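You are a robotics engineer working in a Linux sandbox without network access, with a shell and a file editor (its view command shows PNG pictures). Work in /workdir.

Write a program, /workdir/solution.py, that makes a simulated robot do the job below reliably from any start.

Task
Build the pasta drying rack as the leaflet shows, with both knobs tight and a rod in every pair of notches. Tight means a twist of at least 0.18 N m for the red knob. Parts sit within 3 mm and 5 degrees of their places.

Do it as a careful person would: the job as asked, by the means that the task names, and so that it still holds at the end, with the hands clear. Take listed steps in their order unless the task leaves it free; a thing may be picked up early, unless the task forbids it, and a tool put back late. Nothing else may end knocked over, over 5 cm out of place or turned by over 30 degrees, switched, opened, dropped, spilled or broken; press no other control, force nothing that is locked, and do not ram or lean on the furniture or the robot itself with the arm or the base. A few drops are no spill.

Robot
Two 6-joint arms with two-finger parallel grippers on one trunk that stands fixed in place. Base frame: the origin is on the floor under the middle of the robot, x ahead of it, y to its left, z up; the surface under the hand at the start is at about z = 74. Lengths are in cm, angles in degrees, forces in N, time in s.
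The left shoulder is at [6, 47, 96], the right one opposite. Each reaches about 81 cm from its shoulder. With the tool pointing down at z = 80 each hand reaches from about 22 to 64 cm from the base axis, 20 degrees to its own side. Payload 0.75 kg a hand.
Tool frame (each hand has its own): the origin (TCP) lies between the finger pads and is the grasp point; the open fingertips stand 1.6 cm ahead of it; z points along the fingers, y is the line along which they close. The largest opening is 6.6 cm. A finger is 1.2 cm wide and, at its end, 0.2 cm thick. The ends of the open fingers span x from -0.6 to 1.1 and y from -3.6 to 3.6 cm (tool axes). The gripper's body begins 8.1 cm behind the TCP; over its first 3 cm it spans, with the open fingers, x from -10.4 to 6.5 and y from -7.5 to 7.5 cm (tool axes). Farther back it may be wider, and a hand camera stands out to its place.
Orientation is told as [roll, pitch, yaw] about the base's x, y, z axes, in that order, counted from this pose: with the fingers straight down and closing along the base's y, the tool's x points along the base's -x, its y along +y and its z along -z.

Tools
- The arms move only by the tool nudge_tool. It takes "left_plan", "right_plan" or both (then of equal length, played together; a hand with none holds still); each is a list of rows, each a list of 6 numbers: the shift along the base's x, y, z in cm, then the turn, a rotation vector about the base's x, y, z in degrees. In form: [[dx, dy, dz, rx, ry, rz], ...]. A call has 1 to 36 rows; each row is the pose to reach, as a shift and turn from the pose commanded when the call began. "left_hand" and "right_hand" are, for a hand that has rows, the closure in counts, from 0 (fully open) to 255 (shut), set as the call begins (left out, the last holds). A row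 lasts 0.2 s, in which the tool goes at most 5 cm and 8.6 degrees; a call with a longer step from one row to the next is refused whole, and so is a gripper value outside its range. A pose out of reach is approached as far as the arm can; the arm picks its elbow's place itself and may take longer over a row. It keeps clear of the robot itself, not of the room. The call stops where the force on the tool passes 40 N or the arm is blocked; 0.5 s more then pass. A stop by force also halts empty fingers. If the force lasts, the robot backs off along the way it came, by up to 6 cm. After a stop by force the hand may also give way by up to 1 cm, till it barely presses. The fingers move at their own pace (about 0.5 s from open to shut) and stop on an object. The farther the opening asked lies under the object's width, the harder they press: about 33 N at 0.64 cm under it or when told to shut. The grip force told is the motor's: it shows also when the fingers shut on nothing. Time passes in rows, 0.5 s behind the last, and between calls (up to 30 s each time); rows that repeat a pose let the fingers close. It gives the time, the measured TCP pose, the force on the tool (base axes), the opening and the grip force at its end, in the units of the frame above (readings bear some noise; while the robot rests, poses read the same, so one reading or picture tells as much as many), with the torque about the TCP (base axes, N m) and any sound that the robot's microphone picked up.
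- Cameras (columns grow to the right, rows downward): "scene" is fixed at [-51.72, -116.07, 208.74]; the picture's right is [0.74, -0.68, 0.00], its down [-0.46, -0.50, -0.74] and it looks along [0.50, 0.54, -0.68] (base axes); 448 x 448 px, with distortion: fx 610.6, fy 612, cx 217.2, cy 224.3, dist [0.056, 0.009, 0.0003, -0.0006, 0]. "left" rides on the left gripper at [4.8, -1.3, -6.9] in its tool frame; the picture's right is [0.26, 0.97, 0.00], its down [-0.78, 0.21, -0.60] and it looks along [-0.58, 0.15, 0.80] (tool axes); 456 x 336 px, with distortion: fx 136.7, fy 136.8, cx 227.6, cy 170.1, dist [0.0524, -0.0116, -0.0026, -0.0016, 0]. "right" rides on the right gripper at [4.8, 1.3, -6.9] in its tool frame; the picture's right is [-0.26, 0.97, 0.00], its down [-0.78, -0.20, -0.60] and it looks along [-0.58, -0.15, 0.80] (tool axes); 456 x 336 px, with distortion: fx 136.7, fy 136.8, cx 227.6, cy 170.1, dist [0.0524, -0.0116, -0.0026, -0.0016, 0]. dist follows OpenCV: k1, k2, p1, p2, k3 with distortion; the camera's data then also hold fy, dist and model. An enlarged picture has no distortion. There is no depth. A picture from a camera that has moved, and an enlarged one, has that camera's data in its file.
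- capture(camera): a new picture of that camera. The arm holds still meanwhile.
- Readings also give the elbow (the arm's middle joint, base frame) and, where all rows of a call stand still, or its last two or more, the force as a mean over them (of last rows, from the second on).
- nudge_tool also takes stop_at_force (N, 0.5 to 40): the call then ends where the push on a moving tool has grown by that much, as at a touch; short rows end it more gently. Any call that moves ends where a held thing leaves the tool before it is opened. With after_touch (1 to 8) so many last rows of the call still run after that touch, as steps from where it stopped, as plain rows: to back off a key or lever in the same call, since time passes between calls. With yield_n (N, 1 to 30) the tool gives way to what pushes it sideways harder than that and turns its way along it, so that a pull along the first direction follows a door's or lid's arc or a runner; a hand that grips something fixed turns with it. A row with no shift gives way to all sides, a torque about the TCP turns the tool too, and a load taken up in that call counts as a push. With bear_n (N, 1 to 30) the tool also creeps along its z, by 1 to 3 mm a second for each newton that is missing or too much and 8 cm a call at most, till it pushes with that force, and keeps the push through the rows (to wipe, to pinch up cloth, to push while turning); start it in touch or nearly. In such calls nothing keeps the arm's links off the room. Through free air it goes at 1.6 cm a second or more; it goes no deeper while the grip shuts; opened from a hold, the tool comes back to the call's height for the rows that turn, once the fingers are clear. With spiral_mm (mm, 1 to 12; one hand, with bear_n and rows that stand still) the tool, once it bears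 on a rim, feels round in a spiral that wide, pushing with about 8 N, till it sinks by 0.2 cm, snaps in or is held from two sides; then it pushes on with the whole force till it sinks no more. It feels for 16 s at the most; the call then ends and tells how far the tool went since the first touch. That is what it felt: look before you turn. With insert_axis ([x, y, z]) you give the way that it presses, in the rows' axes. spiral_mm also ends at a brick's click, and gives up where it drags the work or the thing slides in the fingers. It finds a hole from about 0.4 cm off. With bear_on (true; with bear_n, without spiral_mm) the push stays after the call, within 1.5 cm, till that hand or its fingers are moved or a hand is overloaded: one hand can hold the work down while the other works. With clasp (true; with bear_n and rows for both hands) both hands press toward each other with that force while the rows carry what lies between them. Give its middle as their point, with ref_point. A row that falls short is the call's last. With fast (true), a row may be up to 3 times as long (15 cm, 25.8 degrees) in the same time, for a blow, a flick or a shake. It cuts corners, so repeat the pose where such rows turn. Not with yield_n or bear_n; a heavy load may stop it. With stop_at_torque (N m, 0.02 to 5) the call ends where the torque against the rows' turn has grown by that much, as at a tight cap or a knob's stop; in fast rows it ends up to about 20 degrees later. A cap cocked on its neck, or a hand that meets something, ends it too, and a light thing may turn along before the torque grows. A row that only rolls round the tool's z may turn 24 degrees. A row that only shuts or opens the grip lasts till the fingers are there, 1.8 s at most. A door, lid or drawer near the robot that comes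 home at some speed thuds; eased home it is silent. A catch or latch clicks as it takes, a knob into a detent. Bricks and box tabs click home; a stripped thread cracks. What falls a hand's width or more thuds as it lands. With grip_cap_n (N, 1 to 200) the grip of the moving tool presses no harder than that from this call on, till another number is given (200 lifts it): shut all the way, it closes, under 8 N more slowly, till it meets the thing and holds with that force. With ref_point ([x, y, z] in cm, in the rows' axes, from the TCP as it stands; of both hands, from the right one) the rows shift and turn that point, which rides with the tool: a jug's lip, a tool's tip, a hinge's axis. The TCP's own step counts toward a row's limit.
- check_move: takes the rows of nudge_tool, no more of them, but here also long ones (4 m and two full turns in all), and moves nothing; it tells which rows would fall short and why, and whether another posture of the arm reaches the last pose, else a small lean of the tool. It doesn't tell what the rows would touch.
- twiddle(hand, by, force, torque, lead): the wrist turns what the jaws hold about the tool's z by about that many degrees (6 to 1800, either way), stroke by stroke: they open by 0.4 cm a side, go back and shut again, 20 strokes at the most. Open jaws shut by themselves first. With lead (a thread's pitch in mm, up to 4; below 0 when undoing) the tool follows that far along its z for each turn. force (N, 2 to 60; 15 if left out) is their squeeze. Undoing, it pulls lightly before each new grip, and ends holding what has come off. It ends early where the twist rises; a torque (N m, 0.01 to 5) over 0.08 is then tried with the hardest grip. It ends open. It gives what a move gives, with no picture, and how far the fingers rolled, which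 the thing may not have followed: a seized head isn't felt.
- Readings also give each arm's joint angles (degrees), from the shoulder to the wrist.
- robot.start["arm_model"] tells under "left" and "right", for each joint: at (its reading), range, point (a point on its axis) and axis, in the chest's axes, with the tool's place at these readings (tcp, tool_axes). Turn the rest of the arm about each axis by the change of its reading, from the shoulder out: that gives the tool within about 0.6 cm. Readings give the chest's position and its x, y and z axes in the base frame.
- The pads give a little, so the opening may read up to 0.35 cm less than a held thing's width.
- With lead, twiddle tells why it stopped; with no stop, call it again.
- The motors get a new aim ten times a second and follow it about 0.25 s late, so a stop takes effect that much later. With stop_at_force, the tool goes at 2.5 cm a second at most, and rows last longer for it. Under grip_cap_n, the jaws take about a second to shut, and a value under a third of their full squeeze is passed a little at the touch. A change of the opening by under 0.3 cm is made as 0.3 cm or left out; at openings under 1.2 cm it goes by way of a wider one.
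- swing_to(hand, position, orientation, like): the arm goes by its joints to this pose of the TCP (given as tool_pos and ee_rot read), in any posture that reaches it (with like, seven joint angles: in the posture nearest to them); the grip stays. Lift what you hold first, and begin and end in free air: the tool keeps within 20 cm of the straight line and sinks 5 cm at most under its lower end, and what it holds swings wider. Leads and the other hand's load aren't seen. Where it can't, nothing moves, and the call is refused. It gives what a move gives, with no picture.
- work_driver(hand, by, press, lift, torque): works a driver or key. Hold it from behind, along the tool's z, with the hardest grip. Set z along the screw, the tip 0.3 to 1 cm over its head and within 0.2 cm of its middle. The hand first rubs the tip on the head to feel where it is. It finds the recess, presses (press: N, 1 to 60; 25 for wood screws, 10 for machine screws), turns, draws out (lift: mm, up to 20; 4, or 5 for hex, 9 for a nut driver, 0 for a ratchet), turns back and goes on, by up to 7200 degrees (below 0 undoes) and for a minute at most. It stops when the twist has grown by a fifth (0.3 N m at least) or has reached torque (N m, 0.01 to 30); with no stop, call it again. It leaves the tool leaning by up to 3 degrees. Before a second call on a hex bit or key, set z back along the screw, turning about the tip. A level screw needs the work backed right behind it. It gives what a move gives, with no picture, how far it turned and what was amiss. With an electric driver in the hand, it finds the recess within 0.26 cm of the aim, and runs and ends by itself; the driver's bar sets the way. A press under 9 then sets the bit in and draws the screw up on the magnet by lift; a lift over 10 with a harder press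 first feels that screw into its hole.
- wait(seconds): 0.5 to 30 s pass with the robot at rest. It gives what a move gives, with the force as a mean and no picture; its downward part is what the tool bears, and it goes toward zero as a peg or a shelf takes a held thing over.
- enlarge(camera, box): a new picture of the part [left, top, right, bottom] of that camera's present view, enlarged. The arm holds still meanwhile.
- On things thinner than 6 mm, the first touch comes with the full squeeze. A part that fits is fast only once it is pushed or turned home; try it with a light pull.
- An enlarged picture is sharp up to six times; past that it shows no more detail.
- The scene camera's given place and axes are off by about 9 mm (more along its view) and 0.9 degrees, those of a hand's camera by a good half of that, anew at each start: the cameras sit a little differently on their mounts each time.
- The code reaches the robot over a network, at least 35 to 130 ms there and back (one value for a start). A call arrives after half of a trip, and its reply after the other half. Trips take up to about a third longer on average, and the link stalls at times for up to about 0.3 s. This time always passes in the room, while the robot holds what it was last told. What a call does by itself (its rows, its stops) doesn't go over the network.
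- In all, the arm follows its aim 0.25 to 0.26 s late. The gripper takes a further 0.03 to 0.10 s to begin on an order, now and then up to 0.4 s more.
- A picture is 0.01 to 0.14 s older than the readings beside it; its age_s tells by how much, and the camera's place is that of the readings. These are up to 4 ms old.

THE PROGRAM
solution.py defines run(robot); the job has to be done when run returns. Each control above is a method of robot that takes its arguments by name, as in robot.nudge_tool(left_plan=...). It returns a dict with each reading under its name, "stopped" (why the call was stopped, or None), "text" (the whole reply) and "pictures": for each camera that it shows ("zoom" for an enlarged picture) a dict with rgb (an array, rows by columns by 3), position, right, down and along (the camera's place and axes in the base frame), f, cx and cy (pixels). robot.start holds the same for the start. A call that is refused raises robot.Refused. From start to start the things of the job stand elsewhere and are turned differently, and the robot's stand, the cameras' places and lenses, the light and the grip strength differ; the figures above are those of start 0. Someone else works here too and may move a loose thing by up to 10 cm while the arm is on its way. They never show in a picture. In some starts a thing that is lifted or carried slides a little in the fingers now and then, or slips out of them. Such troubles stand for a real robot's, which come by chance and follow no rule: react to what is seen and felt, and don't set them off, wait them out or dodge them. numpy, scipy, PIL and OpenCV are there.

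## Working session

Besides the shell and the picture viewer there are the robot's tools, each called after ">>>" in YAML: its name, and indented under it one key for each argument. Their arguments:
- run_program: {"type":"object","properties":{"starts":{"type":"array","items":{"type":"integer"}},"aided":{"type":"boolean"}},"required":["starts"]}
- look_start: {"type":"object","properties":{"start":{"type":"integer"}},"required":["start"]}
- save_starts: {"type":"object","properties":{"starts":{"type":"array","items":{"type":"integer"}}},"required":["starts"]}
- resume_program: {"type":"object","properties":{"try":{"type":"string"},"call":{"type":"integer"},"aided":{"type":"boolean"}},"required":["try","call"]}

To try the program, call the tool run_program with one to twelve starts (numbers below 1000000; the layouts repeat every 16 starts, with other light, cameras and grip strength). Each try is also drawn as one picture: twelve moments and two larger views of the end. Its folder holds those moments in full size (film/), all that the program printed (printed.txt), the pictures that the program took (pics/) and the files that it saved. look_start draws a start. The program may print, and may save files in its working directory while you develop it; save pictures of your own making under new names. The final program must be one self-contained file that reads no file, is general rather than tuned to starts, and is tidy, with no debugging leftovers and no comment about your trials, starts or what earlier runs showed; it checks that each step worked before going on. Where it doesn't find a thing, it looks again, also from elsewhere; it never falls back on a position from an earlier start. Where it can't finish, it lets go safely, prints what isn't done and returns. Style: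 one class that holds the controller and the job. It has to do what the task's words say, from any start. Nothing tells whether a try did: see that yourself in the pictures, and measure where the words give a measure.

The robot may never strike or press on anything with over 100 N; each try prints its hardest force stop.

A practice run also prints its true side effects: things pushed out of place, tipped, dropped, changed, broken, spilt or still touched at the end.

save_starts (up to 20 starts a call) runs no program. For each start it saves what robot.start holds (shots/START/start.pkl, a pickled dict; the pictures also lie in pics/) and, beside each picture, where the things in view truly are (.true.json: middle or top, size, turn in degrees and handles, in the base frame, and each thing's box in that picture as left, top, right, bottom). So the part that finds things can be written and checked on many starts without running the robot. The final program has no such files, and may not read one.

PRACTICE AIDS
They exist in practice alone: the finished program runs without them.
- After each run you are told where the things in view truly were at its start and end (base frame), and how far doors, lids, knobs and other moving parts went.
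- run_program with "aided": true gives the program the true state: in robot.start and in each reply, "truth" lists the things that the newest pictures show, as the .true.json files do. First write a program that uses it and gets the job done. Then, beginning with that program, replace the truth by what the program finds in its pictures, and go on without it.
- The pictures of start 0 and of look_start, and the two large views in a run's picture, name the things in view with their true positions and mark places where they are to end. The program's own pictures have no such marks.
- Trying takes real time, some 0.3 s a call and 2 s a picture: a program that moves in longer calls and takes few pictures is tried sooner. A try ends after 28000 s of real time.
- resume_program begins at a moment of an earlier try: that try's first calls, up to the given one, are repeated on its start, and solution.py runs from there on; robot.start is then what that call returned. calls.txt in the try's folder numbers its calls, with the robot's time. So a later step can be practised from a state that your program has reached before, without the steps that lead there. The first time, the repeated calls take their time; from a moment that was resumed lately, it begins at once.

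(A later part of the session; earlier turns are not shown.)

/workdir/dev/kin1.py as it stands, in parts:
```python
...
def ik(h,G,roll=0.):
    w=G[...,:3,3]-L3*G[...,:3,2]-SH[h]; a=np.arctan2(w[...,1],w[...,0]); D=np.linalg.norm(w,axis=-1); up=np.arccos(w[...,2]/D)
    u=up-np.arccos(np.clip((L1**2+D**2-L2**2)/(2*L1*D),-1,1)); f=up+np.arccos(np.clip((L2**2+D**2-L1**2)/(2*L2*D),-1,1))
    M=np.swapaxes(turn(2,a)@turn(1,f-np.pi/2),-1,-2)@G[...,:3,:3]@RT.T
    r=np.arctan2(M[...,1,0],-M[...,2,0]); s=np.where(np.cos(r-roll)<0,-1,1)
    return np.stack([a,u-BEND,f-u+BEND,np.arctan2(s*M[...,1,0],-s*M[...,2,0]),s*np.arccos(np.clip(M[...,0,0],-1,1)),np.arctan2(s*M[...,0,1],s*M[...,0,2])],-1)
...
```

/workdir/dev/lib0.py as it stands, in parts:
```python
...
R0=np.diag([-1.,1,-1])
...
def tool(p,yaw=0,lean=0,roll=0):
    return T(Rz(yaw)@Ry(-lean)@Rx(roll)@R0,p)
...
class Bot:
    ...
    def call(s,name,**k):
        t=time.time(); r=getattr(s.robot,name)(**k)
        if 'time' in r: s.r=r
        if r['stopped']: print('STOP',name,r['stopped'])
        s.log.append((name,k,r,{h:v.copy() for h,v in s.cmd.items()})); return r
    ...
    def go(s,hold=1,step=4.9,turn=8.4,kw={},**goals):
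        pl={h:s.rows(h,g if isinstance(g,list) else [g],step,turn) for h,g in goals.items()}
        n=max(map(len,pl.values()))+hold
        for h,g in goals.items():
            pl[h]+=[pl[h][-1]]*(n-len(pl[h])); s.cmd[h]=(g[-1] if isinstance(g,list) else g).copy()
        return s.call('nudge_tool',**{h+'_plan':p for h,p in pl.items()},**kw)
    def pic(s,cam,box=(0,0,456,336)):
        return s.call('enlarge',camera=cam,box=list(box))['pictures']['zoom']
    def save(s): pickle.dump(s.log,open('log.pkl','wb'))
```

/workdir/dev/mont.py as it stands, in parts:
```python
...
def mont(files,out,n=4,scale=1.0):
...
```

View /workdir/start0/pics/000_scene.png

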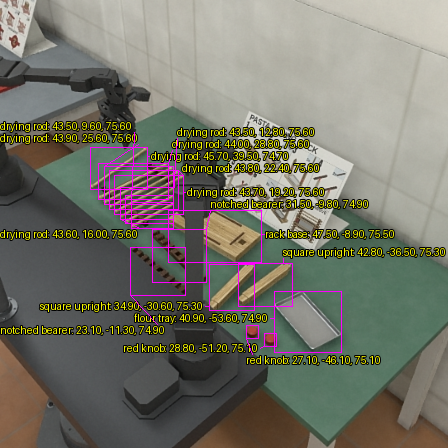

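```bash
cd /workdir; cat tab.py; python3 tab.py; cat dev/lib0.py; cat dev/dims2.py; cat shots/0/pics/*scene.true.json | head -80; ls shots/0 shots/0/pics
```

```text
import json,pickle,numpy as np
from PIL import Image
for s in range(16):
    d=pickle.load(open(f'shots/{s}/start.pkl','rb'))
    print('== start',s, 'scene',d['pictures']['scene']['position'], 'L',d['left_tool_pos'],'R',d['right_tool_pos'],d['chest position'])
    th={}
    for c in ['scene','left','right']:
        for t in json.load(open(f'shots/{s}/pics/000_{c}.true.json'))['things']:
            th[(t['name'],tuple(t['centre']))]=t
    rods=[]
    for k,t in sorted(th.items()):
        if t['name']=='drying rod': rods.append(t);continue
        print('  ',t['name'],t['centre'],t['size'],t['yaw'],t['tilt'],t['foot_top_z'])
    print('   rods',len(rods),rods[0]['size'],[(r['centre'],r['yaw']) for r in sorted(rods,key=lambda r:r['centre'][1])])
ims=[Image.open(f'shots/{s}/pics/000_scene.png') for s in range(16)]
for k in range(2):
    W=Image.new('RGB',(448*4,448*2))
    for i,im in enumerate(ims[k*8:k*8+8]): W.paste(im,(448*(i%4),448*(i//4)))
    W.save(f'pics/scenes{k}.png')
== start 0 scene [ -51.72 -116.07  208.74] L [31.7, 15.62, 105.75] R [39.39, -13.32, 95.72] [-0.02, 0.01, 95.99]
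   flour tray [40.9, -53.6, 74.9] [18.0, 10.0, 1.8] -103.0 0 [74.0, 75.8]
   notched bearer [23.1, -11.3, 74.9] [25.8, 2.6, 1.8] -89.0 0 [74.0, 75.8]
   notched bearer [31.5, -9.8, 74.9] [25.8, 2.6, 1.8] 84.0 0 [74.0, 75.8]
   rack base [47.5, -8.9, 75.5] [28.0, 13.0, 3.1] -83.0 0 [74.0, 77.1]
   red knob [27.1, -46.1, 75.1] [3.0, 3.0, 2.2] -177.0 0 [74.0, 76.2]
   red knob [28.8, -51.2, 75.1] [3.0, 3.0, 2.2] 162.0 0 [74.0, 76.2]
   square upright [34.9, -30.6, 75.3] [2.6, 2.6, 21.5] -80.0 90 [74.0, 76.6]
   square upright [42.8, -36.5, 75.3] [2.6, 2.6, 21.5] -90.0 90 [74.0, 76.6]
   rods 8 [29.2, 1.5, 1.5] [([43.5, 9.6, 75.6], -2.0), ([43.5, 12.8, 75.6], -2.0), ([43.6, 16.0, 75.6], -2.0), ([43.7, 19.2, 75.6], -2.0), ([43.8, 22.4, 75.6], -2.0), ([43.9, 25.6, 75.6], -2.0), ([44.0, 28.8, 75.6], -2.0), ([45.7, 39.5, 74.7], -170.0)]
== start 1 scene [-12.4  120.23 209.24] L [26.26, 12.1, 107.19] R [33.24, -11.71, 103.17] [0.0, -0.01, 96.01]
   flour tray [39.0, -52.4, 74.9] [18.0, 10.0, 1.8] 84.0 0 [74.0, 75.8]
   notched bearer [27.8, -5.4, 74.9] [25.8, 2.6, 1.8] -92.0 0 [74.0, 75.8]
   notched bearer [36.9, -8.5, 74.9] [25.8, 2.6, 1.8] -96.0 0 [74.0, 75.8]
   rack base [49.0, -7.3, 75.5] [28.0, 13.0, 3.1] -91.0 0 [74.0, 77.1]
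   red knob [30.2, -38.4, 75.1] [3.0, 3.0, 2.2] 113.0 0 [74.0, 76.2]
   red knob [30.9, -28.1, 75.1] [3.0, 3.0, 2.2] -34.0 0 [74.0, 76.2]
   square upright [45.8, -35.2, 75.3] [2.6, 2.6, 21.5] -89.0 90 [74.0, 76.6]
   square upright [46.1, -25.9, 75.3] [2.6, 2.6, 21.5] -88.0 90 [74.0, 76.6]
   rods 8 [29.2, 1.5, 1.5] [([44.7, 13.4, 75.6], -1.0), ([44.7, 16.6, 75.6], -1.0), ([44.8, 19.8, 75.6], -1.0), ([44.8, 23.0, 75.6], -1.0), ([44.9, 26.2, 75.6], -1.0), ([45.0, 32.6, 75.6], -1.0), ([45.0, 35.8, 75.6], -1.0), ([42.6, 46.3, 74.7], -11.0)]
== start 2 scene [ 26.82 -84.45 155.8 ] L [31.7, 15.64, 103.57] R [26.52, -11.39, 107.32] [-0.0, 0.0, 95.99]
   flour tray [50.6, -48.8, 74.9] [18.0, 10.0, 1.8] 166.0 0 [74.0, 75.8]
   notched bearer [29.2, -9.8, 74.9] [25.8, 2.6, 1.8] -94.0 0 [74.0, 75.8]
   notched bearer [37.7, -11.2, 74.9] [25.8, 2.6, 1.8] -85.0 0 [74.0, 75.8]
   rack base [58.6, -6.7, 75.5] [28.0, 13.0, 3.1] 87.0 0 [74.0, 77.1]
   red knob [36.8, -34.1, 75.1] [3.0, 3.0, 2.2] -7.0 0 [74.0, 76.2]
   red knob [46.0, -18.2, 75.1] [3.0, 3.0, 2.2] 46.0 0 [74.0, 76.2]
   square upright [51.8, -35.6, 75.3] [2.6, 2.6, 21.5] -99.0 90 [74.0, 76.6]
   square upright [53.2, -25.7, 75.3] [2.6, 2.6, 21.5] -98.0 90 [74.0, 76.6]
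   rods 8 [29.2, 1.5, 1.5] [([39.1, 11.4, 74.7], 0.0), ([44.0, 15.3, 75.6], 0.0), ([44.0, 21.7, 75.6], 0.0), ([44.0, 24.9, 75.6], 0.0), ([44.0, 28.1, 75.6], 0.0), ([44.0, 31.3, 75.6], 0.0), ([44.0, 34.5, 75.6], 0.0), ([54.8, 45.4, 74.7], 171.0)]
== start 3 scene [   8.27 -124.74  230.82] L [33.13, 12.24, 103.27] R [30.95, -17.11, 108.12] [-0.0, -0.01, 96.0]
   flour tray [54.6, -57.6, 74.9] [18.0, 10.0, 1.8] 38.0 0 [74.0, 75.8]
   notched bearer [33.6, -13.9, 74.9] [25.8, 2.6, 1.8] -82.0 0 [74.0, 75.8]
   notched bearer [42.8, -18.3, 74.9] [25.8, 2.6, 1.8] -88.0 0 [74.0, 75.8]
   rack base [57.3, -16.6, 75.5] [28.0, 13.0, 3.1] 97.0 0 [74.0, 77.1]
   red knob [35.5, -44.0, 75.1] [3.0, 3.0, 2.2] 161.0 0 [74.0, 76.2]
   red knob [36.7, -50.5, 75.1] [3.0, 3.0, 2.2] 103.0 0 [74.0, 76.2]
   square upright [51.1, -41.1, 75.3] [2.6, 2.6, 21.5] -92.0 90 [74.0, 76.6]
   square upright [56.0, -36.3, 75.3] [2.6, 2.6, 21.5] -91.0 90 [74.0, 76.6]
   rods 8 [29.2, 1.5, 1.5] [([48.2, 4.1, 75.6], -4.0), ([48.4, 7.3, 75.6], -4.0), ([48.6, 10.5, 75.6], -4.0), ([48.9, 13.7, 75.6], -4.0), ([49.1, 16.9, 75.6], -4.0), ([49.3, 20.1, 75.6], -4.0), ([49.7, 26.5, 75.6], -4.0), ([48.4, 41.4, 74.7], -28.0)]
== start 4 scene [-37.27 -66.84 151.54] L [28.13, 6.62, 105.54] R [35.72, -21.66, 104.41] [0.0, -0.01, 95.99]
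   flour tray [42.1, -61.3, 74.9] [18.0, 10.0, 1.8] -22.0 0 [74.0, 75.8]
   notched bearer [24.5, -19.1, 74.9] [25.8, 2.6, 1.8] 95.0 0 [74.0, 75.8]
   notched bearer [30.9, -17.6, 74.9] [25.8, 2.6, 1.8] -85.0 0 [74.0, 75.8]
   rack base [43.8, -13.4, 75.5] [28.0, 13.0, 3.1] -95.0 0 [74.0, 77.1]
   red knob [23.1, -35.7, 75.1] [3.0, 3.0, 2.2] 68.0 0 [74.0, 76.2]
   red knob [24.5, -56.2, 75.1] [3.0, 3.0, 2.2] 82.0 0 [74.0, 76.2]
   square upright [44.2, -43.3, 75.3] [2.6, 2.6, 21.5] -117.0 90 [74.0, 76.6]
   square upright [45.5, -33.8, 75.3] [2.6, 2.6, 21.5] -92.0 90 [74.0, 76.6]
   rods 8 [29.2, 1.5, 1.5] [([38.7, 5.3, 75.6], -4.0), ([39.0, 8.5, 75.6], -4.0), ([39.2, 11.7, 75.6], -4.0), ([39.4, 14.8, 75.6], -4.0), ([39.6, 18.0, 75.6], -4.0), ([40.0, 24.4, 75.6], -4.0), ([40.2, 27.6, 75.6], -4.0), ([43.6, 39.8, 74.7], 161.0)]
== start 5 scene [ -17.17 -117.88  159.22] L [33.67, 10.58, 102.98] R [26.41, -11.53, 108.35] [0.01, 0.01, 96.0]
   flour tray [46.1, -50.0, 74.9] [18.0, 10.0, 1.8] -70.0 0 [74.0, 75.8]
   notched bearer [24.0, -7.8, 74.9] [25.8, 2.6, 1.8] -89.0 0 [74.0, 75.8]
   notched bearer [30.7, -8.8, 74.9] [25.8, 2.6, 1.8] -89.0 0 [74.0, 75.8]
   rack base [47.8, -9.2, 75.5] [28.0, 13.0, 3.1] -88.0 0 [74.0, 77.1]
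   red knob [24.2, -43.2, 75.1] [3.0, 3.0, 2.2] -142.0 0 [74.0, 76.2]
   red knob [25.9, -36.5, 75.1] [3.0, 3.0, 2.2] -164.0 0 [74.0, 76.2]
   square upright [40.9, -35.8, 75.3] [2.6, 2.6, 21.5] -90.0 90 [74.0, 76.6]
   square upright [46.4, -30.7, 75.3] [2.6, 2.6, 21.5] -93.0 90 [74.0, 76.6]
   rods 8 [29.2, 1.5, 1.5] [([36.8, 9.7, 75.6], -1.0), ([36.9, 12.9, 75.6], -1.0), ([36.9, 16.1, 75.6], -1.0), ([37.0, 19.3, 75.6], -1.0), ([37.1, 22.5, 75.6], -1.0), ([37.1, 25.7, 75.6], -1.0), ([37.3, 32.1, 75.6], -1.0), ([45.7, 40.2, 74.7], -175.0)]
== start 6 scene [-16.09  76.01 203.  ] L [40.2, 31.74, 102.96] R [35.28, -1.28, 99.57] [-0.01, -0.02, 96.01]
   flour tray [54.9, -38.9, 74.9] [18.0, 10.0, 1.8] 107.0 0 [74.0, 75.8]
   notched bearer [23.3, 7.3, 74.9] [25.8, 2.6, 1.8] -97.0 0 [74.0, 75.8]
   notched bearer [30.6, 3.6, 74.9] [25.8, 2.6, 1.8] -95.0 0 [74.0, 75.8]
   rack base [44.4, 4.7, 75.5] [28.0, 13.0, 3.1] -77.0 0 [74.0, 77.1]
   red knob [23.4, -10.4, 75.1] [3.0, 3.0, 2.2] 8.0 0 [74.0, 76.2]
   red knob [27.7, -32.5, 75.1] [3.0, 3.0, 2.2] 135.0 0 [74.0, 76.2]
   square upright [34.9, -23.8, 75.3] [2.6, 2.6, 21.5] -96.0 90 [74.0, 76.6]
   square upright [38.0, -15.7, 75.3] [2.6, 2.6, 21.5] -81.0 90 [74.0, 76.6]
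   rods 8 [29.2, 1.5, 1.5] [([41.8, 27.4, 75.6], -14.0), ([42.6, 30.5, 75.6], -14.0), ([43.4, 33.6, 75.6], -14.0), ([44.1, 36.7, 75.6], -14.0), ([44.9, 39.8, 75.6], -14.0), ([45.6, 42.9, 75.6], -14.0), ([46.4, 46.0, 75.6], -14.0), ([47.2, 49.1, 75.6], -14.0)]
== start 7 scene [  5.23  45.05 176.68] L [27.47, 8.99, 108.06] R [39.72, -20.64, 98.52] [-0.0, -0.01, 96.0]
   flour tray [64.0, -67.8, 74.9] [18.0, 10.0, 1.8] 13.0 0 [74.0, 75.8]
   notched bearer [31.9, -11.8, 74.9] [25.8, 2.6, 1.8] -94.0 0 [74.0, 75.8]
   notched bearer [39.5, -18.9, 74.9] [25.8, 2.6, 1.8] -90.0 0 [74.0, 75.8]
   rack base [52.7, -20.5, 75.5] [28.0, 13.0, 3.1] -99.0 0 [74.0, 77.1]
   red knob [35.2, -36.4, 75.1] [3.0, 3.0, 2.2] 7.0 0 [74.0, 76.2]
   red knob [37.5, -57.5, 75.1] [3.0, 3.0, 2.2] 11.0 0 [74.0, 76.2]
   square upright [45.8, -49.4, 75.3] [2.6, 2.6, 21.5] -80.0 90 [74.0, 76.6]
   square upright [52.6, -40.2, 75.3] [2.6, 2.6, 21.5] -98.0 90 [74.0, 76.6]
   rods 8 [29.2, 1.5, 1.5] [([50.5, 0.2, 75.6], 8.0), ([50.1, 3.4, 75.6], 8.0), ([49.6, 6.6, 75.6], 8.0), ([49.2, 9.7, 75.6], 8.0), ([48.8, 12.9, 75.6], 8.0), ([48.4, 16.1, 75.6], 8.0), ([47.9, 19.2, 75.6], 8.0), ([52.2, 34.7, 74.7], -8.0)]
== start 8 scene [ 16.55  77.97 145.35] L [26.25, 12.01, 108.27] R [27.69, -8.04, 106.14] [-0.02, 0.0, 96.01]
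   flour tray [57.1, -53.3, 74.9] [18.0, 10.0, 1.8] 93.0 0 [74.0, 75.8]
   notched bearer [33.0, -22.5, 74.9] [25.8, 2.6, 1.8] -84.0 0 [74.0, 75.8]
   notched bearer [43.4, -8.7, 74.9] [25.8, 2.6, 1.8] -97.0 0 [74.0, 75.8]
   rack base [62.4, -9.8, 75.5] [28.0, 13.0, 3.1] 85.0 0 [74.0, 77.1]
   red knob [39.8, -31.2, 75.1] [3.0, 3.0, 2.2] -77.0 0 [74.0, 76.2]
   red knob [50.3, -6.4, 75.1] [3.0, 3.0, 2.2] 122.0 0 [74.0, 76.2]
   square upright [54.7, -38.7, 75.3] [2.6, 2.6, 21.5] -90.0 90 [74.0, 76.6]
   square upright [55.0, -30.3, 75.3] [2.6, 2.6, 21.5] -100.0 90 [74.0, 76.6]
   rods 8 [29.2, 1.5, 1.5] [([53.7, 9.2, 75.6], 3.0), ([53.5, 12.4, 75.6], 3.0), ([53.4, 15.6, 75.6], 3.0), ([53.2, 18.8, 75.6], 3.0), ([53.1, 22.0, 75.6], 3.0), ([52.8, 28.4, 75.6], 3.0), ([52.6, 31.6, 75.6], 3.0), ([55.7, 42.4, 74.7], -9.0)]
== start 9 scene [ -1.43 105.25 184.24] L [35.39, 22.21, 103.47] R [27.92, -7.15, 106.72] [-0.0, -0.01, 96.0]
   flour tray [66.5, -40.6, 74.9] [18.0, 10.0, 1.8] -130.0 0 [74.0, 75.8]
   notched bearer [24.3, 1.7, 74.9] [25.8, 2.6, 1.8] -97.0 0 [74.0, 75.8]
   notched bearer [30.8, -1.0, 74.9] [25.8, 2.6, 1.8] -90.0 0 [74.0, 75.8]
   rack base [41.0, -2.0, 75.5] [28.0, 13.0, 3.1] -92.0 0 [74.0, 77.1]
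   red knob [24.3, -37.7, 75.1] [3.0, 3.0, 2.2] 158.0 0 [74.0, 76.2]
   red knob [45.2, -48.0, 75.1] [3.0, 3.0, 2.2] -121.0 0 [74.0, 76.2]
   square upright [38.2, -28.6, 75.3] [2.6, 2.6, 21.5] -84.0 90 [74.0, 76.6]
   square upright [43.3, -21.8, 75.3] [2.6, 2.6, 21.5] -89.0 90 [74.0, 76.6]
   rods 8 [29.2, 1.5, 1.5] [([35.3, 20.4, 75.6], -6.0), ([35.7, 23.6, 75.6], -6.0), ([36.0, 26.8, 75.6], -6.0), ([36.3, 30.0, 75.6], -6.0), ([36.7, 33.2, 75.6], -6.0), ([37.0, 36.4, 75.6], -6.0), ([37.7, 42.7, 75.6], -6.0), ([34.8, 49.3, 74.7], 175.0)]
== start 10 scene [ -7.47 -87.91 199.68] L [34.15, 8.77, 104.0] R [35.35, -22.26, 107.28] [0.02, 0.01, 96.0]
   flour tray [40.2, -58.0, 74.9] [18.0, 10.0, 1.8] -96.0 0 [74.0, 75.8]
   notched bearer [27.0, -19.7, 74.9] [25.8, 2.6, 1.8] -103.0 0 [74.0, 75.8]
   notched bearer [34.7, -12.3, 74.9] [25.8, 2.6, 1.8] -89.0 0 [74.0, 75.8]
   rack base [47.6, -15.1, 75.5] [28.0, 13.0, 3.1] 94.0 0 [74.0, 77.1]
   red knob [28.6, -48.2, 75.1] [3.0, 3.0, 2.2] 102.0 0 [74.0, 76.2]
   red knob [36.6, -30.0, 75.1] [3.0, 3.0, 2.2] -101.0 0 [74.0, 76.2]
   square upright [47.7, -42.0, 75.3] [2.6, 2.6, 21.5] -91.0 90 [74.0, 76.6]
   square upright [53.7, -35.9, 75.3] [2.6, 2.6, 21.5] -91.0 90 [74.0, 76.6]
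   rods 8 [29.2, 1.5, 1.5] [([42.7, 8.1, 75.6], 1.0), ([42.7, 11.3, 75.6], 1.0), ([42.6, 14.5, 75.6], 1.0), ([42.6, 17.7, 75.6], 1.0), ([42.5, 20.9, 75.6], 1.0), ([42.5, 24.1, 75.6], 1.0), ([42.4, 27.3, 75.6], 1.0), ([42.4, 30.5, 75.6], 1.0)]
== start 11 scene [ 23.23 -81.94 158.9 ] L [35.79, 21.58, 103.99] R [27.88, -7.1, 95.73] [-0.01, -0.01, 95.99]
   flour tray [63.4, -43.0, 74.9] [18.0, 10.0, 1.8] 66.0 0 [74.0, 75.8]
   notched bearer [35.0, -1.4, 74.9] [25.8, 2.6, 1.8] -90.0 0 [74.0, 75.8]
   notched bearer [42.4, 0.3, 74.9] [25.8, 2.6, 1.8] -88.0 0 [74.0, 75.8]
   rack base [55.5, -1.0, 75.5] [28.0, 13.0, 3.1] -82.0 0 [74.0, 77.1]
   red knob [35.1, -18.9, 75.1] [3.0, 3.0, 2.2] -122.0 0 [74.0, 76.2]
   red knob [45.3, -34.2, 75.1] [3.0, 3.0, 2.2] 37.0 0 [74.0, 76.2]
   square upright [52.4, -22.0, 75.3] [2.6, 2.6, 21.5] -88.0 90 [74.0, 76.6]
   square upright [53.6, -27.7, 75.3] [2.6, 2.6, 21.5] -97.0 90 [74.0, 76.6]
   rods 8 [29.2, 1.5, 1.5] [([45.0, 18.5, 75.6], 1.0), ([45.0, 21.7, 75.6], 1.0), ([44.9, 24.9, 75.6], 1.0), ([44.9, 28.1, 75.6], 1.0), ([44.9, 31.3, 75.6], 1.0), ([44.8, 34.5, 75.6], 1.0), ([44.8, 40.9, 75.6], 1.0), ([61.3, 50.1, 74.7], 0.0)]
== start 12 scene [-32.79 -43.78 208.2 ] L [36.04, 46.62, 107.67] R [35.15, 1.94, 95.63] [-0.0, 0.03, 96.01]
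   flour tray [55.9, -34.8, 74.9] [18.0, 10.0, 1.8] -27.0 0 [74.0, 75.8]
   notched bearer [23.3, 6.5, 74.9] [25.8, 2.6, 1.8] -86.0 0 [74.0, 75.8]
   notched bearer [29.1, 6.2, 74.9] [25.8, 2.6, 1.8] -94.0 0 [74.0, 75.8]
   rack base [42.8, 6.9, 75.5] [28.0, 13.0, 3.1] 101.0 0 [74.0, 77.1]
   red knob [24.9, -23.3, 75.1] [3.0, 3.0, 2.2] 26.0 0 [74.0, 76.2]
   red knob [26.1, -12.3, 75.1] [3.0, 3.0, 2.2] 76.0 0 [74.0, 76.2]
   square upright [42.9, -14.5, 75.3] [2.6, 2.6, 21.5] -80.0 90 [74.0, 76.6]
   square upright [43.0, -21.0, 75.3] [2.6, 2.6, 21.5] -89.0 90 [74.0, 76.6]
   rods 8 [29.2, 1.5, 1.5] [([50.1, 26.5, 75.6], 4.0), ([49.9, 29.7, 75.6], 4.0), ([49.7, 32.9, 75.6], 4.0), ([49.5, 36.1, 75.6], 4.0), ([49.2, 39.2, 75.6], 4.0), ([48.8, 45.6, 75.6], 4.0), ([48.5, 48.8, 75.6], 4.0), ([47.7, 57.0, 74.7], -175.0)]
== start 13 scene [ -0.55 -48.79 163.  ] L [42.68, 32.76, 104.54] R [35.18, -0.96, 95.71] [-0.01, 0.0, 96.01]
   flour tray [50.8, -30.5, 74.9] [18.0, 10.0, 1.8] -4.0 0 [74.0, 75.8]
   notched bearer [29.1, 1.4, 74.9] [25.8, 2.6, 1.8] -79.0 0 [74.0, 75.8]
   notched bearer [38.2, 6.8, 74.9] [25.8, 2.6, 1.8] -92.0 0 [74.0, 75.8]
   rack base [49.5, 6.9, 75.5] [28.0, 13.0, 3.1] -84.0 0 [74.0, 77.1]
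   red knob [35.2, -24.3, 75.1] [3.0, 3.0, 2.2] -25.0 0 [74.0, 76.2]
   red knob [36.9, -35.5, 75.1] [3.0, 3.0, 2.2] -135.0 0 [74.0, 76.2]
   square upright [45.8, -14.1, 75.3] [2.6, 2.6, 21.5] -86.0 90 [74.0, 76.6]
   square upright [52.6, -19.8, 75.3] [2.6, 2.6, 21.5] -85.0 90 [74.0, 76.6]
   rods 8 [29.2, 1.5, 1.5] [([44.0, 25.3, 75.6], 0.0), ([44.0, 28.5, 75.6], 0.0), ([44.0, 34.9, 75.6], 0.0), ([44.0, 38.1, 75.6], 0.0), ([44.0, 44.5, 75.6], 0.0), ([44.0, 47.7, 75.6], 0.0), ([47.2, 52.5, 74.7], -4.0), ([49.7, 60.6, 74.7], -7.0)]
== start 14 scene [-39.69 -80.96 184.56] L [31.07, 16.83, 107.36] R [32.41, -13.98, 104.39] [-0.0, -0.0, 96.0]
   flour tray [53.5, -49.7, 74.9] [18.0, 10.0, 1.8] -151.0 0 [74.0, 75.8]
   notched bearer [27.6, -6.7, 74.9] [25.8, 2.6, 1.8] -89.0 0 [74.0, 75.8]
   notched bearer [37.0, -16.8, 74.9] [25.8, 2.6, 1.8] -86.0 0 [74.0, 75.8]
   rack base [48.9, -10.7, 75.5] [28.0, 13.0, 3.1] 88.0 0 [74.0, 77.1]
   red knob [30.3, -30.5, 75.1] [3.0, 3.0, 2.2] -136.0 0 [74.0, 76.2]
   red knob [34.2, -38.4, 75.1] [3.0, 3.0, 2.2] 115.0 0 [74.0, 76.2]
   square upright [51.1, -37.8, 75.3] [2.6, 2.6, 21.5] -92.0 90 [74.0, 76.6]
   square upright [55.3, -30.8, 75.3] [2.6, 2.6, 21.5] -91.0 90 [74.0, 76.6]
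   rods 8 [29.2, 1.5, 1.5] [([47.4, 9.5, 75.6], 6.0), ([47.0, 12.7, 75.6], 6.0), ([46.7, 15.9, 75.6], 6.0), ([46.4, 19.1, 75.6], 6.0), ([46.0, 22.3, 75.6], 6.0), ([45.7, 25.4, 75.6], 6.0), ([45.4, 28.6, 75.6], 6.0), ([41.6, 38.4, 74.7], 4.0)]
== start 15 scene [ 16.78 -90.93 151.49] L [33.07, 12.44, 100.96] R [26.37, -11.84, 107.13] [-0.01, -0.01, 96.0]
   flour tray [46.6, -49.5, 74.9] [18.0, 10.0, 1.8] -147.0 0 [74.0, 75.8]
   notched bearer [25.7, -4.0, 74.9] [25.8, 2.6, 1.8] -87.0 0 [74.0, 75.8]
   notched bearer [30.8, -11.0, 74.9] [25.8, 2.6, 1.8] -90.0 0 [74.0, 75.8]
   rack base [47.7, -10.3, 75.5] [28.0, 13.0, 3.1] -49.0 0 [74.0, 77.1]
   red knob [28.0, -43.9, 75.1] [3.0, 3.0, 2.2] 127.0 0 [74.0, 76.2]
   red knob [29.4, -51.7, 75.1] [3.0, 3.0, 2.2] 135.0 0 [74.0, 76.2]
   square upright [38.4, -29.8, 75.3] [2.6, 2.6, 21.5] -86.0 90 [74.0, 76.6]
   square upright [39.1, -36.0, 75.3] [2.6, 2.6, 21.5] -87.0 90 [74.0, 76.6]
   rods 8 [29.2, 1.5, 1.5] [([44.0, 10.3, 75.6], 8.0), ([43.5, 13.5, 75.6], 8.0), ([43.1, 16.6, 75.6], 8.0), ([42.6, 19.8, 75.6], 8.0), ([42.1, 23.0, 75.6], 8.0), ([41.7, 26.1, 75.6], 8.0), ([41.2, 29.3, 75.6], 8.0), ([45.3, 46.9, 74.7], 148.0)]
import numpy as np, pickle, time
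from scipy.spatial.transform import Rotation as Rot
R0=np.diag([-1.,1,-1])
def T(R=None,p=(0,0,0)):
    M=np.eye(4); M[:3,3]=p
    if R is not None: M[:3,:3]=R
    return M
def inv(M):
    return T(M[:3,:3].T,-M[:3,:3].T@M[:3,3])
def rv(v):
    v=np.asarray(v,float); a=np.linalg.norm(v)
    if a<1e-12: return np.eye(3)
    k=v/a; K=np.array([[0,-k[2],k[1]],[k[2],0,-k[0]],[-k[1],k[0],0]])
    return np.eye(3)+np.sin(a)*K+(1-np.cos(a))*K@K
def lg(R): return Rot.from_matrix(R).as_rotvec()
def Rz(d): return rv([0,0,np.radians(d)])
def Ry(d): return rv([0,np.radians(d),0])
def Rx(d): return rv([np.radians(d),0,0])
def tool(p,yaw=0,lean=0,roll=0):
    return T(Rz(yaw)@Ry(-lean)@Rx(roll)@R0,p)
def read(r,h):
    return T(Rot.from_euler('xyz',r[h+'_ee_rot'],degrees=True).as_matrix()@R0,r[h+'_tool_pos'])
class Kin:
    def __init__(s,start,h):
        m=start['arm_model'][h]; J=[0,1,3,4,5,6]
        C=np.array(start['chest axes']).T; c=np.array(start['chest position'])
        C=np.eye(3); c=np.array([0,0,96.])
        s.at=np.radians(np.array(m['at'])[J]); s.lim=np.radians(np.array(m['range'])[J])
        s.pt=np.array(m['point'])[J]@C.T+c; s.ax=np.array(m['axis'])[J]@C.T; s.ax/=np.linalg.norm(s.ax,axis=1)[:,None]
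        s.M=T(C@Rot.from_matrix(np.array(m['tool_axes']).T).as_matrix(),C@m['tcp']+c)
    def fk(s,q,jac=False):
        G=np.eye(4); A=[];P=[]
        for a,p,d in zip(s.ax,s.pt,q-s.at):
            A.append(G[:3,:3]@a); P.append(G[:3,:3]@p+G[:3,3])
            R=rv(a*d); G=G@T(R,p-R@p)
        G=G@s.M
        if not jac: return G
        A=np.array(A);P=np.array(P)
        return G,np.vstack([np.cross(A,G[:3,3]-P).T,A.T]),P
    def ik(s,G,q):
        q=q.copy(); W=np.array([1,1,1,20,20,20.])
        for i in range(60):
            F,J,_=s.fk(q,True); e=np.r_[G[:3,3]-F[:3,3],lg(G[:3,:3]@F[:3,:3].T)]*W
            if np.abs(e).max()<1e-3: return q
            J=J*W[:,None]; d=np.linalg.solve(J.T@J+0.05*np.eye(6),J.T@e); d*=min(1,0.4/np.abs(d).max())
            q=np.clip(q+d,s.lim[:,0],s.lim[:,1])
        return None
def joints(r,h): return np.radians(np.array(r[h+'_joint angles'])[[0,1,3,4,5,6]])
class Bot:
    def __init__(s,robot):
        s.robot=robot; s.r=robot.start; s.log=[('start',{},robot.start,None)]
        s.kin={h:Kin(s.r,h) for h in('left','right')}
        s.cmd={h:T(R0,s.r[h+'_tool_pos']) for h in('left','right')}
    def call(s,name,**k):
        t=time.time(); r=getattr(s.robot,name)(**k)
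        if 'time' in r: s.r=r
        if r['stopped']: print('STOP',name,r['stopped'])
        s.log.append((name,k,r,{h:v.copy() for h,v in s.cmd.items()})); return r
    def rows(s,h,goals,step=4.9,turn=8.4):
        out=[];C=s.cmd[h];A=C
        for G in goals:
            w=lg(G[:3,:3]@A[:3,:3].T); d=G[:3,3]-A[:3,3]
            n=max(1,int(np.ceil(max(np.linalg.norm(d)/step,np.degrees(np.linalg.norm(w))/turn))))
            for i in range(1,n+1):
                out.append([*(A[:3,3]+d*i/n-C[:3,3]),*np.degrees(lg(rv(w*i/n)@A[:3,:3]@C[:3,:3].T))])
            A=G
        return [[float(x) for x in r] for r in out]
    def go(s,hold=1,step=4.9,turn=8.4,kw={},**goals):
        pl={h:s.rows(h,g if isinstance(g,list) else [g],step,turn) for h,g in goals.items()}
        n=max(map(len,pl.values()))+hold
        for h,g in goals.items():
            pl[h]+=[pl[h][-1]]*(n-len(pl[h])); s.cmd[h]=(g[-1] if isinstance(g,list) else g).copy()
        return s.call('nudge_tool',**{h+'_plan':p for h,p in pl.items()},**kw)
    def pic(s,cam,box=(0,0,456,336)):
        return s.call('enlarge',camera=cam,box=list(box))['pictures']['zoom']
    def save(s): pickle.dump(s.log,open('log.pkl','wb'))
from util import *
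import rack
B=RackBuilder.__new__(RackBuilder); S=B.part_shapes()
A=[mkview(r['pictures']['zoom']) for n,k,r,c in pickle.load(open('/workdir/runs/006_start0/log.pkl','rb')) if n=='enlarge']
log=pickle.load(open('/workdir/runs/006_start0/log.pkl','rb')); st=log[0][2]
mount=invert(readpose(st,'right'))@campose(st['pictures']['right']); print(mount)
off=np.radians([0.2,0.1,-0.09,-0.61,0.51,2.75]); dm=to_pose(np.r_[-0.22,0.25,0.56,np.radians([0,-.17,0])])
def cam(v): return B.forward('right',B.inverse('right',v.C@invert(mount))+off)@mount@dm
def rect(v,G,z,X,Y,res):
    x,y=np.meshgrid(np.arange(-X,X,1/res),np.arange(-Y,Y,1/res)); p=B.project(v,carry(G,np.stack([x,y,0*x+z],-1).reshape(-1,3))).reshape(x.shape+(2,))
    im=cv2.remap(v.rgb,p.astype(np.float32),None,cv2.INTER_CUBIC); im=np.clip(im*1.5,0,255).astype(np.uint8)
    for i in range(-int(X),int(X)+1):
        cv2.line(im,(int((i+X)*res),0),(int((i+X)*res),14),(255,255,0)); cv2.putText(im,str(i),(int((i+X)*res)+2,26),0,0.4,(255,255,0))
    return im
if __name__=='__main__':
    W=shift(31.5,-9.8,74)@spin('z',84); ims=[]
    for i in (8,9,10,11,14,15,16):
        f=B.fit(A[i],S['bearer'],invert(cam(A[i]))@W,cov([.2,.2,.1],[.3,.3,1]),[]); print(i,f.quality,f.count,to_twist(invert(W)@cam(A[i])@f.pose))
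        if i in(9,10,16): ims.append(rect(A[i],f.pose,1.8,14,2.5,60))
    from PIL import Image; Image.fromarray(np.vstack(ims)).save('/workdir/pics/m3.png')
{"time_s": 0.0, "things": [{"name": "rack base", "centre": [47.5, -8.9, 75.5], "size": [28.0, 13.0, 3.1], "yaw": -83.0, "tilt": 0, "foot_top_z": [74.0, 77.1], "box": [168, 210, 261, 262]}, {"name": "flour tray", "centre": [40.9, -53.6, 74.9], "size": [18.0, 10.0, 1.8], "yaw": -103.0, "tilt": 0, "foot_top_z": [74.0, 75.8], "box": [274, 291, 341, 352]}, {"name": "square upright", "centre": [34.9, -30.6, 75.3], "size": [2.6, 2.6, 21.5], "yaw": -80.0, "tilt": 90, "foot_top_z": [74.0, 76.6], "box": [209, 264, 254, 310]}, {"name": "notched bearer", "centre": [23.1, -11.3, 74.9], "size": [25.8, 2.6, 1.8], "yaw": -89.0, "tilt": 0, "foot_top_z": [74.0, 75.8], "box": [130, 247, 185, 295]}, {"name": "square upright", "centre": [42.8, -36.5, 75.3], "size": [2.6, 2.6, 21.5], "yaw": -90.0, "tilt": 90, "foot_top_z": [74.0, 76.6], "box": [238, 263, 292, 306]}, {"name": "notched bearer", "centre": [31.5, -9.8, 74.9], "size": [25.8, 2.6, 1.8], "yaw": 84.0, "tilt": 0, "foot_top_z": [74.0, 75.8], "box": [152, 229, 206, 282]}, {"name": "drying rod", "centre": [45.7, 39.5, 74.7], "size": [29.2, 1.5, 1.5], "yaw": -170.0, "tilt": 0, "foot_top_z": [74.0, 75.5], "box": [90, 147, 147, 189]}, {"name": "drying rod", "centre": [44.0, 28.8, 75.6], "size": [29.2, 1.5, 1.5], "yaw": -2.0, "tilt": 0, "foot_top_z": [74.9, 76.3], "box": [98, 163, 168, 199]}, {"name": "drying rod", "centre": [43.9, 25.6, 75.6], "size": [29.2, 1.5, 1.5], "yaw": -2.0, "tilt": 0, "foot_top_z": [74.9, 76.3], "box": [104, 166, 173, 204]}, {"name": "drying rod", "centre": [43.8, 22.4, 75.6], "size": [29.2, 1.5, 1.5], "yaw": -2.0, "tilt": 0, "foot_top_z": [74.9, 76.3], "box":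 [109, 170, 178, 209]}, {"name": "drying rod", "centre": [43.7, 19.2, 75.6], "size": [29.2, 1.5, 1.5], "yaw": -2.0, "tilt": 0, "foot_top_z": [74.9, 76.3], "box": [114, 175, 183, 214]}, {"name": "drying rod", "centre": [43.6, 16.0, 75.6], "size": [29.2, 1.5, 1.5], "yaw": -2.0, "tilt": 0, "foot_top_z": [74.9, 76.3], "box": [120, 187, 173, 219]}, {"name": "drying rod", "centre": [43.5, 12.8, 75.6], "size": [29.2, 1.5, 1.5], "yaw": -2.0, "tilt": 0, "foot_top_z": [74.9, 76.3], "box": [125, 195, 173, 223]}, {"name": "drying rod", "centre": [43.5, 9.6, 75.6], "size": [29.2, 1.5, 1.5], "yaw": -2.0, "tilt": 0, "foot_top_z": [74.9, 76.3], "box": [131, 202, 173, 228]}, {"name": "red knob", "centre": [28.8, -51.2, 75.1], "size": [3.0, 3.0, 2.2], "yaw": 162.0, "tilt": 0, "foot_top_z": [74.0, 76.2], "box": [264, 333, 276, 346]}, {"name": "red knob", "centre": [27.1, -46.1, 75.1], "size": [3.0, 3.0, 2.2], "yaw": -177.0, "tilt": 0, "foot_top_z": [74.0, 76.2], "box": [246, 325, 258, 338]}]}shots/0:
pics
start.pkl

shots/0/pics:
000_left.json
000_left.png
000_left.true.json
000_right.json
000_right.png
000_right.true.json
000_scene.json
000_scene.png
000_scene.true.json
```

```bash
cd /workdir; cat solution.py; ls runs runs/006_start0; cat runs/006_start0/printed.txt | tail -40; cat dev/mont.py
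```

```text
import sys; sys.path.insert(0,'/workdir/dev')
from lib0 import *
import kin1 as K
def run(robot):
    b=Bot(robot); h='right'; np.set_printoptions(linewidth=200,suppress=True,precision=2)
    out=open('out.txt','w')
    from scipy.spatial.transform import Rotation as Rot
    def swing(G,q=None):
        t=b.r['time']; kw={} if q is None else dict(like=[float(x) for x in np.degrees(np.insert(q,2,0))])
        b.call('swing_to',hand=h,position=[float(x) for x in G[:3,3]],orientation=[float(x) for x in Rot.from_matrix(G[:3,:3]@R0).as_euler('xyz',degrees=True)],**kw); b.cmd[h]=G
        print('swing',round(b.r['time']-t,1),np.degrees(K.ik(h,G)-K.ik(h,read(b.r,h))),b.r['right_joint angles'])
    G=tool([38,-22,95],0); swing(G)
    p=robot.start['pictures']['scene']; d=G[:3,3]+[0,0,10]-p['position']; u,v=[int(p['f']*(d@p[a])/(d@p['along'])+p[c]) for a,c in(('right','cx'),('down','cy'))]; w=int(p['f']*17/(d@p['along']))
    b.pic('scene',[u-w,v-w,u+w,v+w])
    for yaw in (-70,70):
        b.go(right=tool([38,-22,95],yaw)); b.pic('scene',[u-w,v-w,u+w,v+w])
    b.go(right=G)
    q=K.ik(h,G)
    for j,st in ((1,.4),(2,.25),(4,.2),(0,.15)):
        for sg in [1]*6+[-1]*8+[1]*2:
            q=q.copy(); q[j]+=np.radians(st*sg); b.go(right=K.fk(h,q),hold=0)
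            print(j,np.degrees(q[j]).round(2),np.degrees(K.ik(h,read(b.r,h))),file=out)
    G=tool([40,-20,92],40,65); swing(G,K.ik(h,G))
    G=tool([38,-22,92],0); swing(G,K.ik(h,G))
    q0=K.ik(h,G); q1=K.ik(h,tool([40,-20,92],30,65)); print(np.degrees(q0),np.degrees(q1))
    for a,c in((q0,q1),(q1,q0)):
        t=b.r['time']; b.go(right=[K.fk(h,a+(c-a)*x) for x in np.linspace(0,1,13)[1:]]); print(round(b.r['time']-t,1),b.r['right_joint angles'])
    b.save()
runs:
002_start1
003_start2
004_start0
005_start0
005_start4
005_start5
006_start0
007_start2

runs/006_start0:
calls.txt
film
film.png
log.pkl
pics
printed.txt
solution.py
60 4.99
120 3.5
180 1.9
220 1.01
255 0.0
import sys
from PIL import Image, ImageDraw
def mont(files,out,n=4,scale=1.0):
    ims=[Image.open(f).convert('RGB') if isinstance(f,str) else Image.fromarray(f) for f in files]
    w=int(max(i.size[0] for i in ims)*scale);h=int(max(i.size[1] for i in ims)*scale)
    W=Image.new('RGB',(w*min(n,len(ims)),h*((len(ims)+n-1)//n)))
    for i,(f,im) in enumerate(zip(files,ims)):
        im=im.resize((int(im.size[0]*scale),int(im.size[1]*scale)),Image.LANCZOS)
        if isinstance(f,str): ImageDraw.Draw(im).text((2,2),f.split('/')[-1][:-4],fill=(255,255,0))
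        W.paste(im,(w*(i%n),h*(i//n)))
    W.save(out)
if __name__=='__main__': mont(sys.argv[4:],sys.argv[1],int(sys.argv[2]),float(sys.argv[3]))
```

```bash
cd /workdir; ls pics; python3 - <<'E'
import pickle
d=pickle.load(open('shots/0/start.pkl','rb'))
print(d['text'][:1500] if 'text' in d else d.keys())
print(d['arm_model']['right'])
E
```

```text
m1.png
m2.png
m3.png
m4.png
scenes0.png
scenes1.png
time: 0.0
left_tool_pos: [31.7, 15.62, 105.75]
left_ee_rot: [0.8, 0.6, -0.1]
left_wrist_force: [-0.2, 0.6, -0.2]
left_moment: [0.01, 0.02, -0.01]
left_opening: 6.6
left_grip_force: 0.0
left_joint angles: [50.7, 9.8, 0.0, 78.0, 0.0, 93.2, 50.5]
left_elbow: [12.91, 38.49, 124.59]
right_tool_pos: [39.39, -13.32, 95.72]
right_ee_rot: [-0.6, 0.5, 0.3]
right_wrist_force: [-0.8, -0.7, -0.1]
right_moment: [0.01, -0.02, -0.02]
right_opening: 6.6
right_grip_force: 0.1
right_joint angles: [45.2, 25.1, 0.0, 74.4, 0.0, 81.4, 44.9]
right_elbow: [18.8, -34.09, 120.6]
chest position: [-0.02, 0.01, 95.99]
chest axes: [[1.0, 0.0004, 0.0], [-0.0004, 1.0, 0.0], [0.0, 0.0, 1.0]]
{'at': [45.25, 25.09, 0.0, 74.42, -0.04, 81.35, 44.89], 'range': [[-175.0, 175.0], [-104.0, 70.0], [0.0, 0.0], [2.0, 178.0], [-175.0, 175.0], [-105.0, 126.0], [-175.0, 175.0]], 'point': [[6.0, -47.0, -4.81], [6.0, -47.0, 0.0], [6.0, -47.0, 0.0], [18.75, -34.14, 24.64], [32.64, -20.13, 21.34], [39.58, -13.12, 19.69], [39.48, -13.24, 9.21]], 'axis': [[0.0, 0.0, 1.0], [-0.7102, 0.704, 0.0], [0.0, 0.0, 0.0], [-0.7102, 0.704, 0.0], [0.6943, 0.7004, -0.1653], [-0.7103, 0.7039, -0.0008], [-0.0101, -0.0112, -0.9999]], 'slides': [False, False, False, False, False, False, False], 'tcp': [39.39, -13.35, -0.29], 'tool_axes': [[-0.9999, -0.0056, 0.0093], [-0.0057, 0.9999, -0.0112], [-0.0093, -0.0112, -0.9999]]}
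```

```bash
cd /workdir; python3 - <<'E'
import sys; sys.path.insert(0,'dev')
from util import *
log=pickle.load(open('runs/006_start0/log.pkl','rb'))
P=[r['pictures']['zoom']['rgb'] for n,k,r,c in log if n=='enlarge']
mont([P[i] for i in (12,13,17,18,19,20,21,22,23,24,25,26,27,28,29,31)],'pics/m1.png',4,0.9)
E
```

```text
(no output)
```

View /workdir/pics/m1.png

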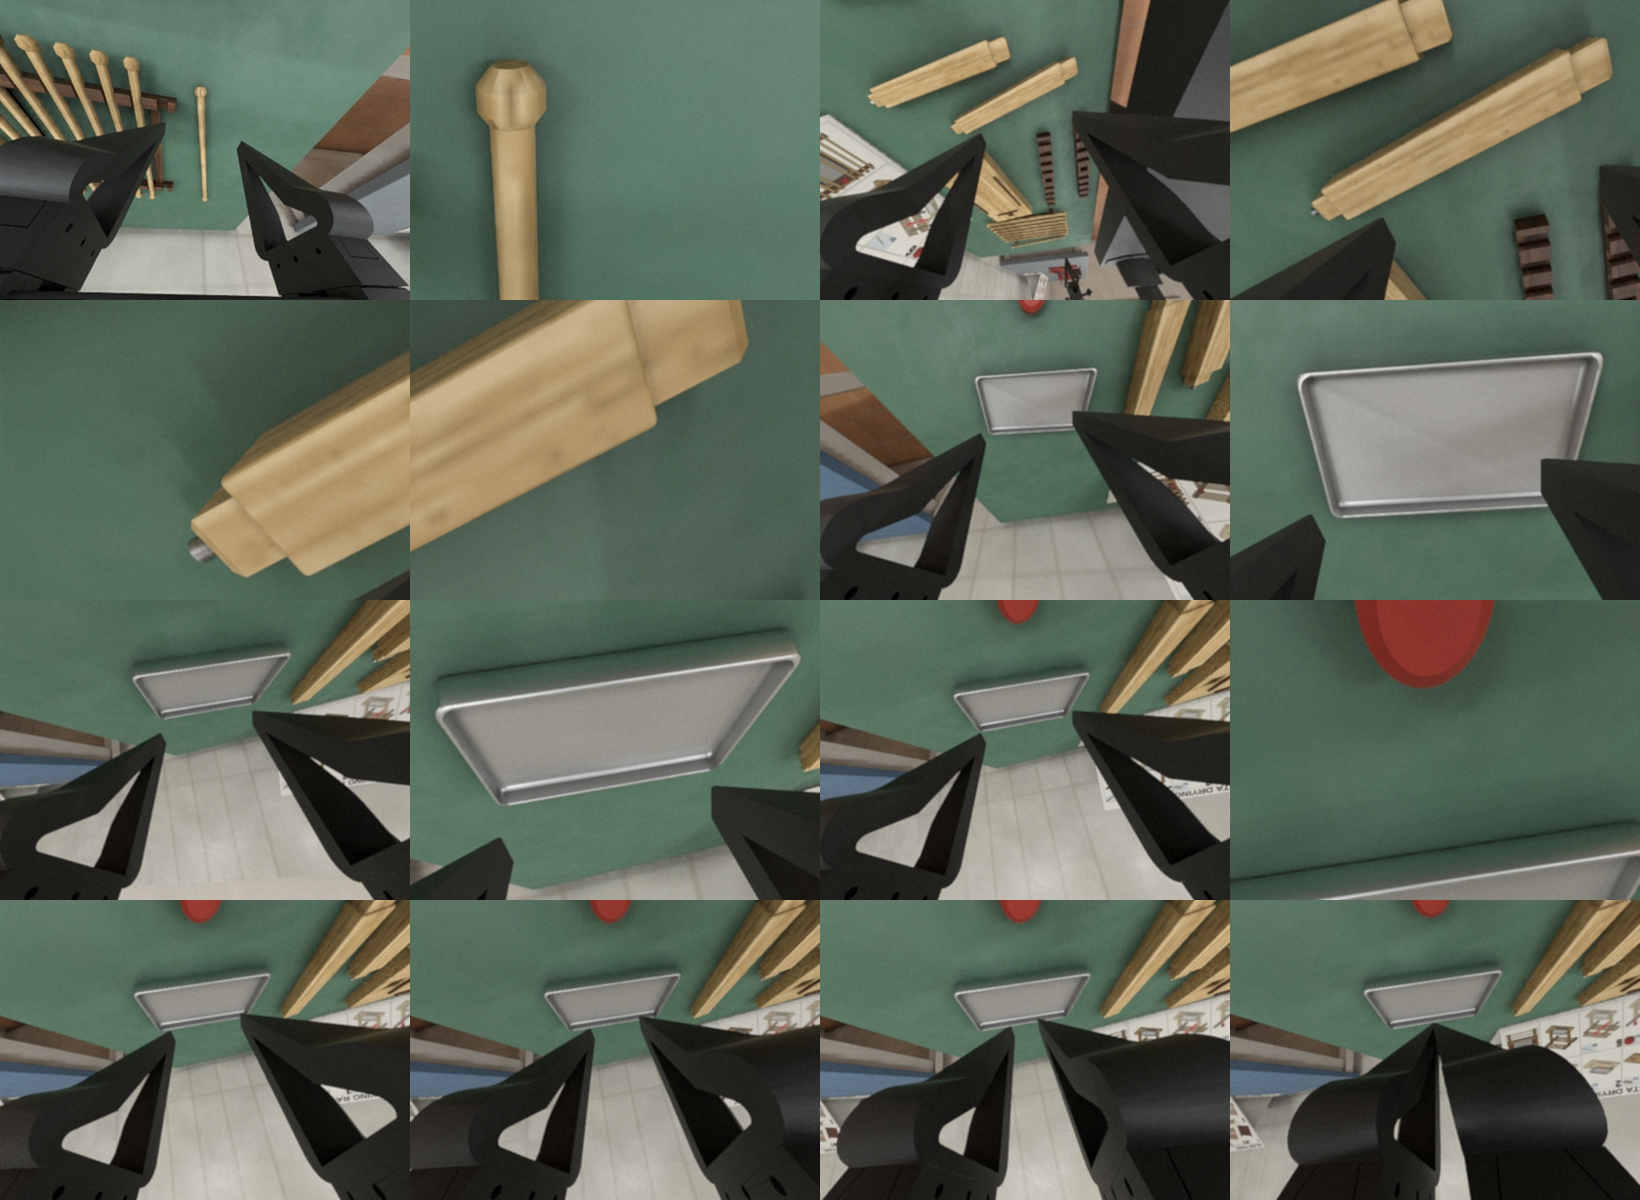

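```bash
cd /workdir
cat > solution.py <<'E'
import sys; sys.path.insert(0,'/workdir/dev')
from lib0 import *
import kin1 as K
def run(robot):
    b=Bot(robot); np.set_printoptions(linewidth=200,suppress=True,precision=2)
    from scipy.spatial.transform import Rotation as Rot
    def swing(h,G):
        q=K.ik(h,G)
        if h=='left': q=q*[-1,1,1,-1,1,-1]
        b.call('swing_to',hand=h,position=[float(x) for x in G[:3,3]],orientation=[float(x) for x in Rot.from_matrix(G[:3,:3]@R0).as_euler('xyz',degrees=True)],like=[float(x) for x in np.degrees(np.insert(q,2,0))]); b.cmd[h]=G
    swing('right',tool([32,-12,96],0))
    swing('left',tool([32,12,98],-90,80))
    for yaw in (0,90,180):
        b.go(right=tool([32,-12,96],yaw))
        b.pic('left',[114,0,342,168]); b.pic('left',[170,40,322,152])
    b.go(right=tool([32,-12,96],90),kw=dict(right_hand=255),hold=3); b.pic('left',[170,40,322,152])
    b.go(right=tool([32,-12,88],90),kw=dict(right_hand=0)); b.pic('left',[114,0,342,168])
    b.go(right=tool([32,-12,88],0)); b.pic('left',[114,0,342,168])
    swing('left',tool([25,30,100],0))
    for c in (0,100,180,230):
        b.go(right=tool([32,-12,84],0,-30),kw=dict(right_hand=c),hold=3); b.pic('right',[150,90,320,215])
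    b.go(right=tool([32,-12,92],0),kw=dict(right_hand=0))
    # knob, upright close-ups
    b.go(right=tool([31,-47,84],0)); b.pic('right',[140,0,316,130])
    b.go(right=tool([29,-47,80],0,30)); b.pic('right',[140,0,316,130])
    b.go(right=tool([40,-36.5,92],90)); 
    b.go(right=tool([42.8,-34,86],90)); b.pic('right',[60,0,400,150])
    b.go(right=tool([52,-34,81],90)); b.pic('right',[150,0,320,125])
    b.go(right=tool([34,-34,81],90)); b.pic('right',[150,0,320,125])
    b.save()
E
```

```text
(no output)
```

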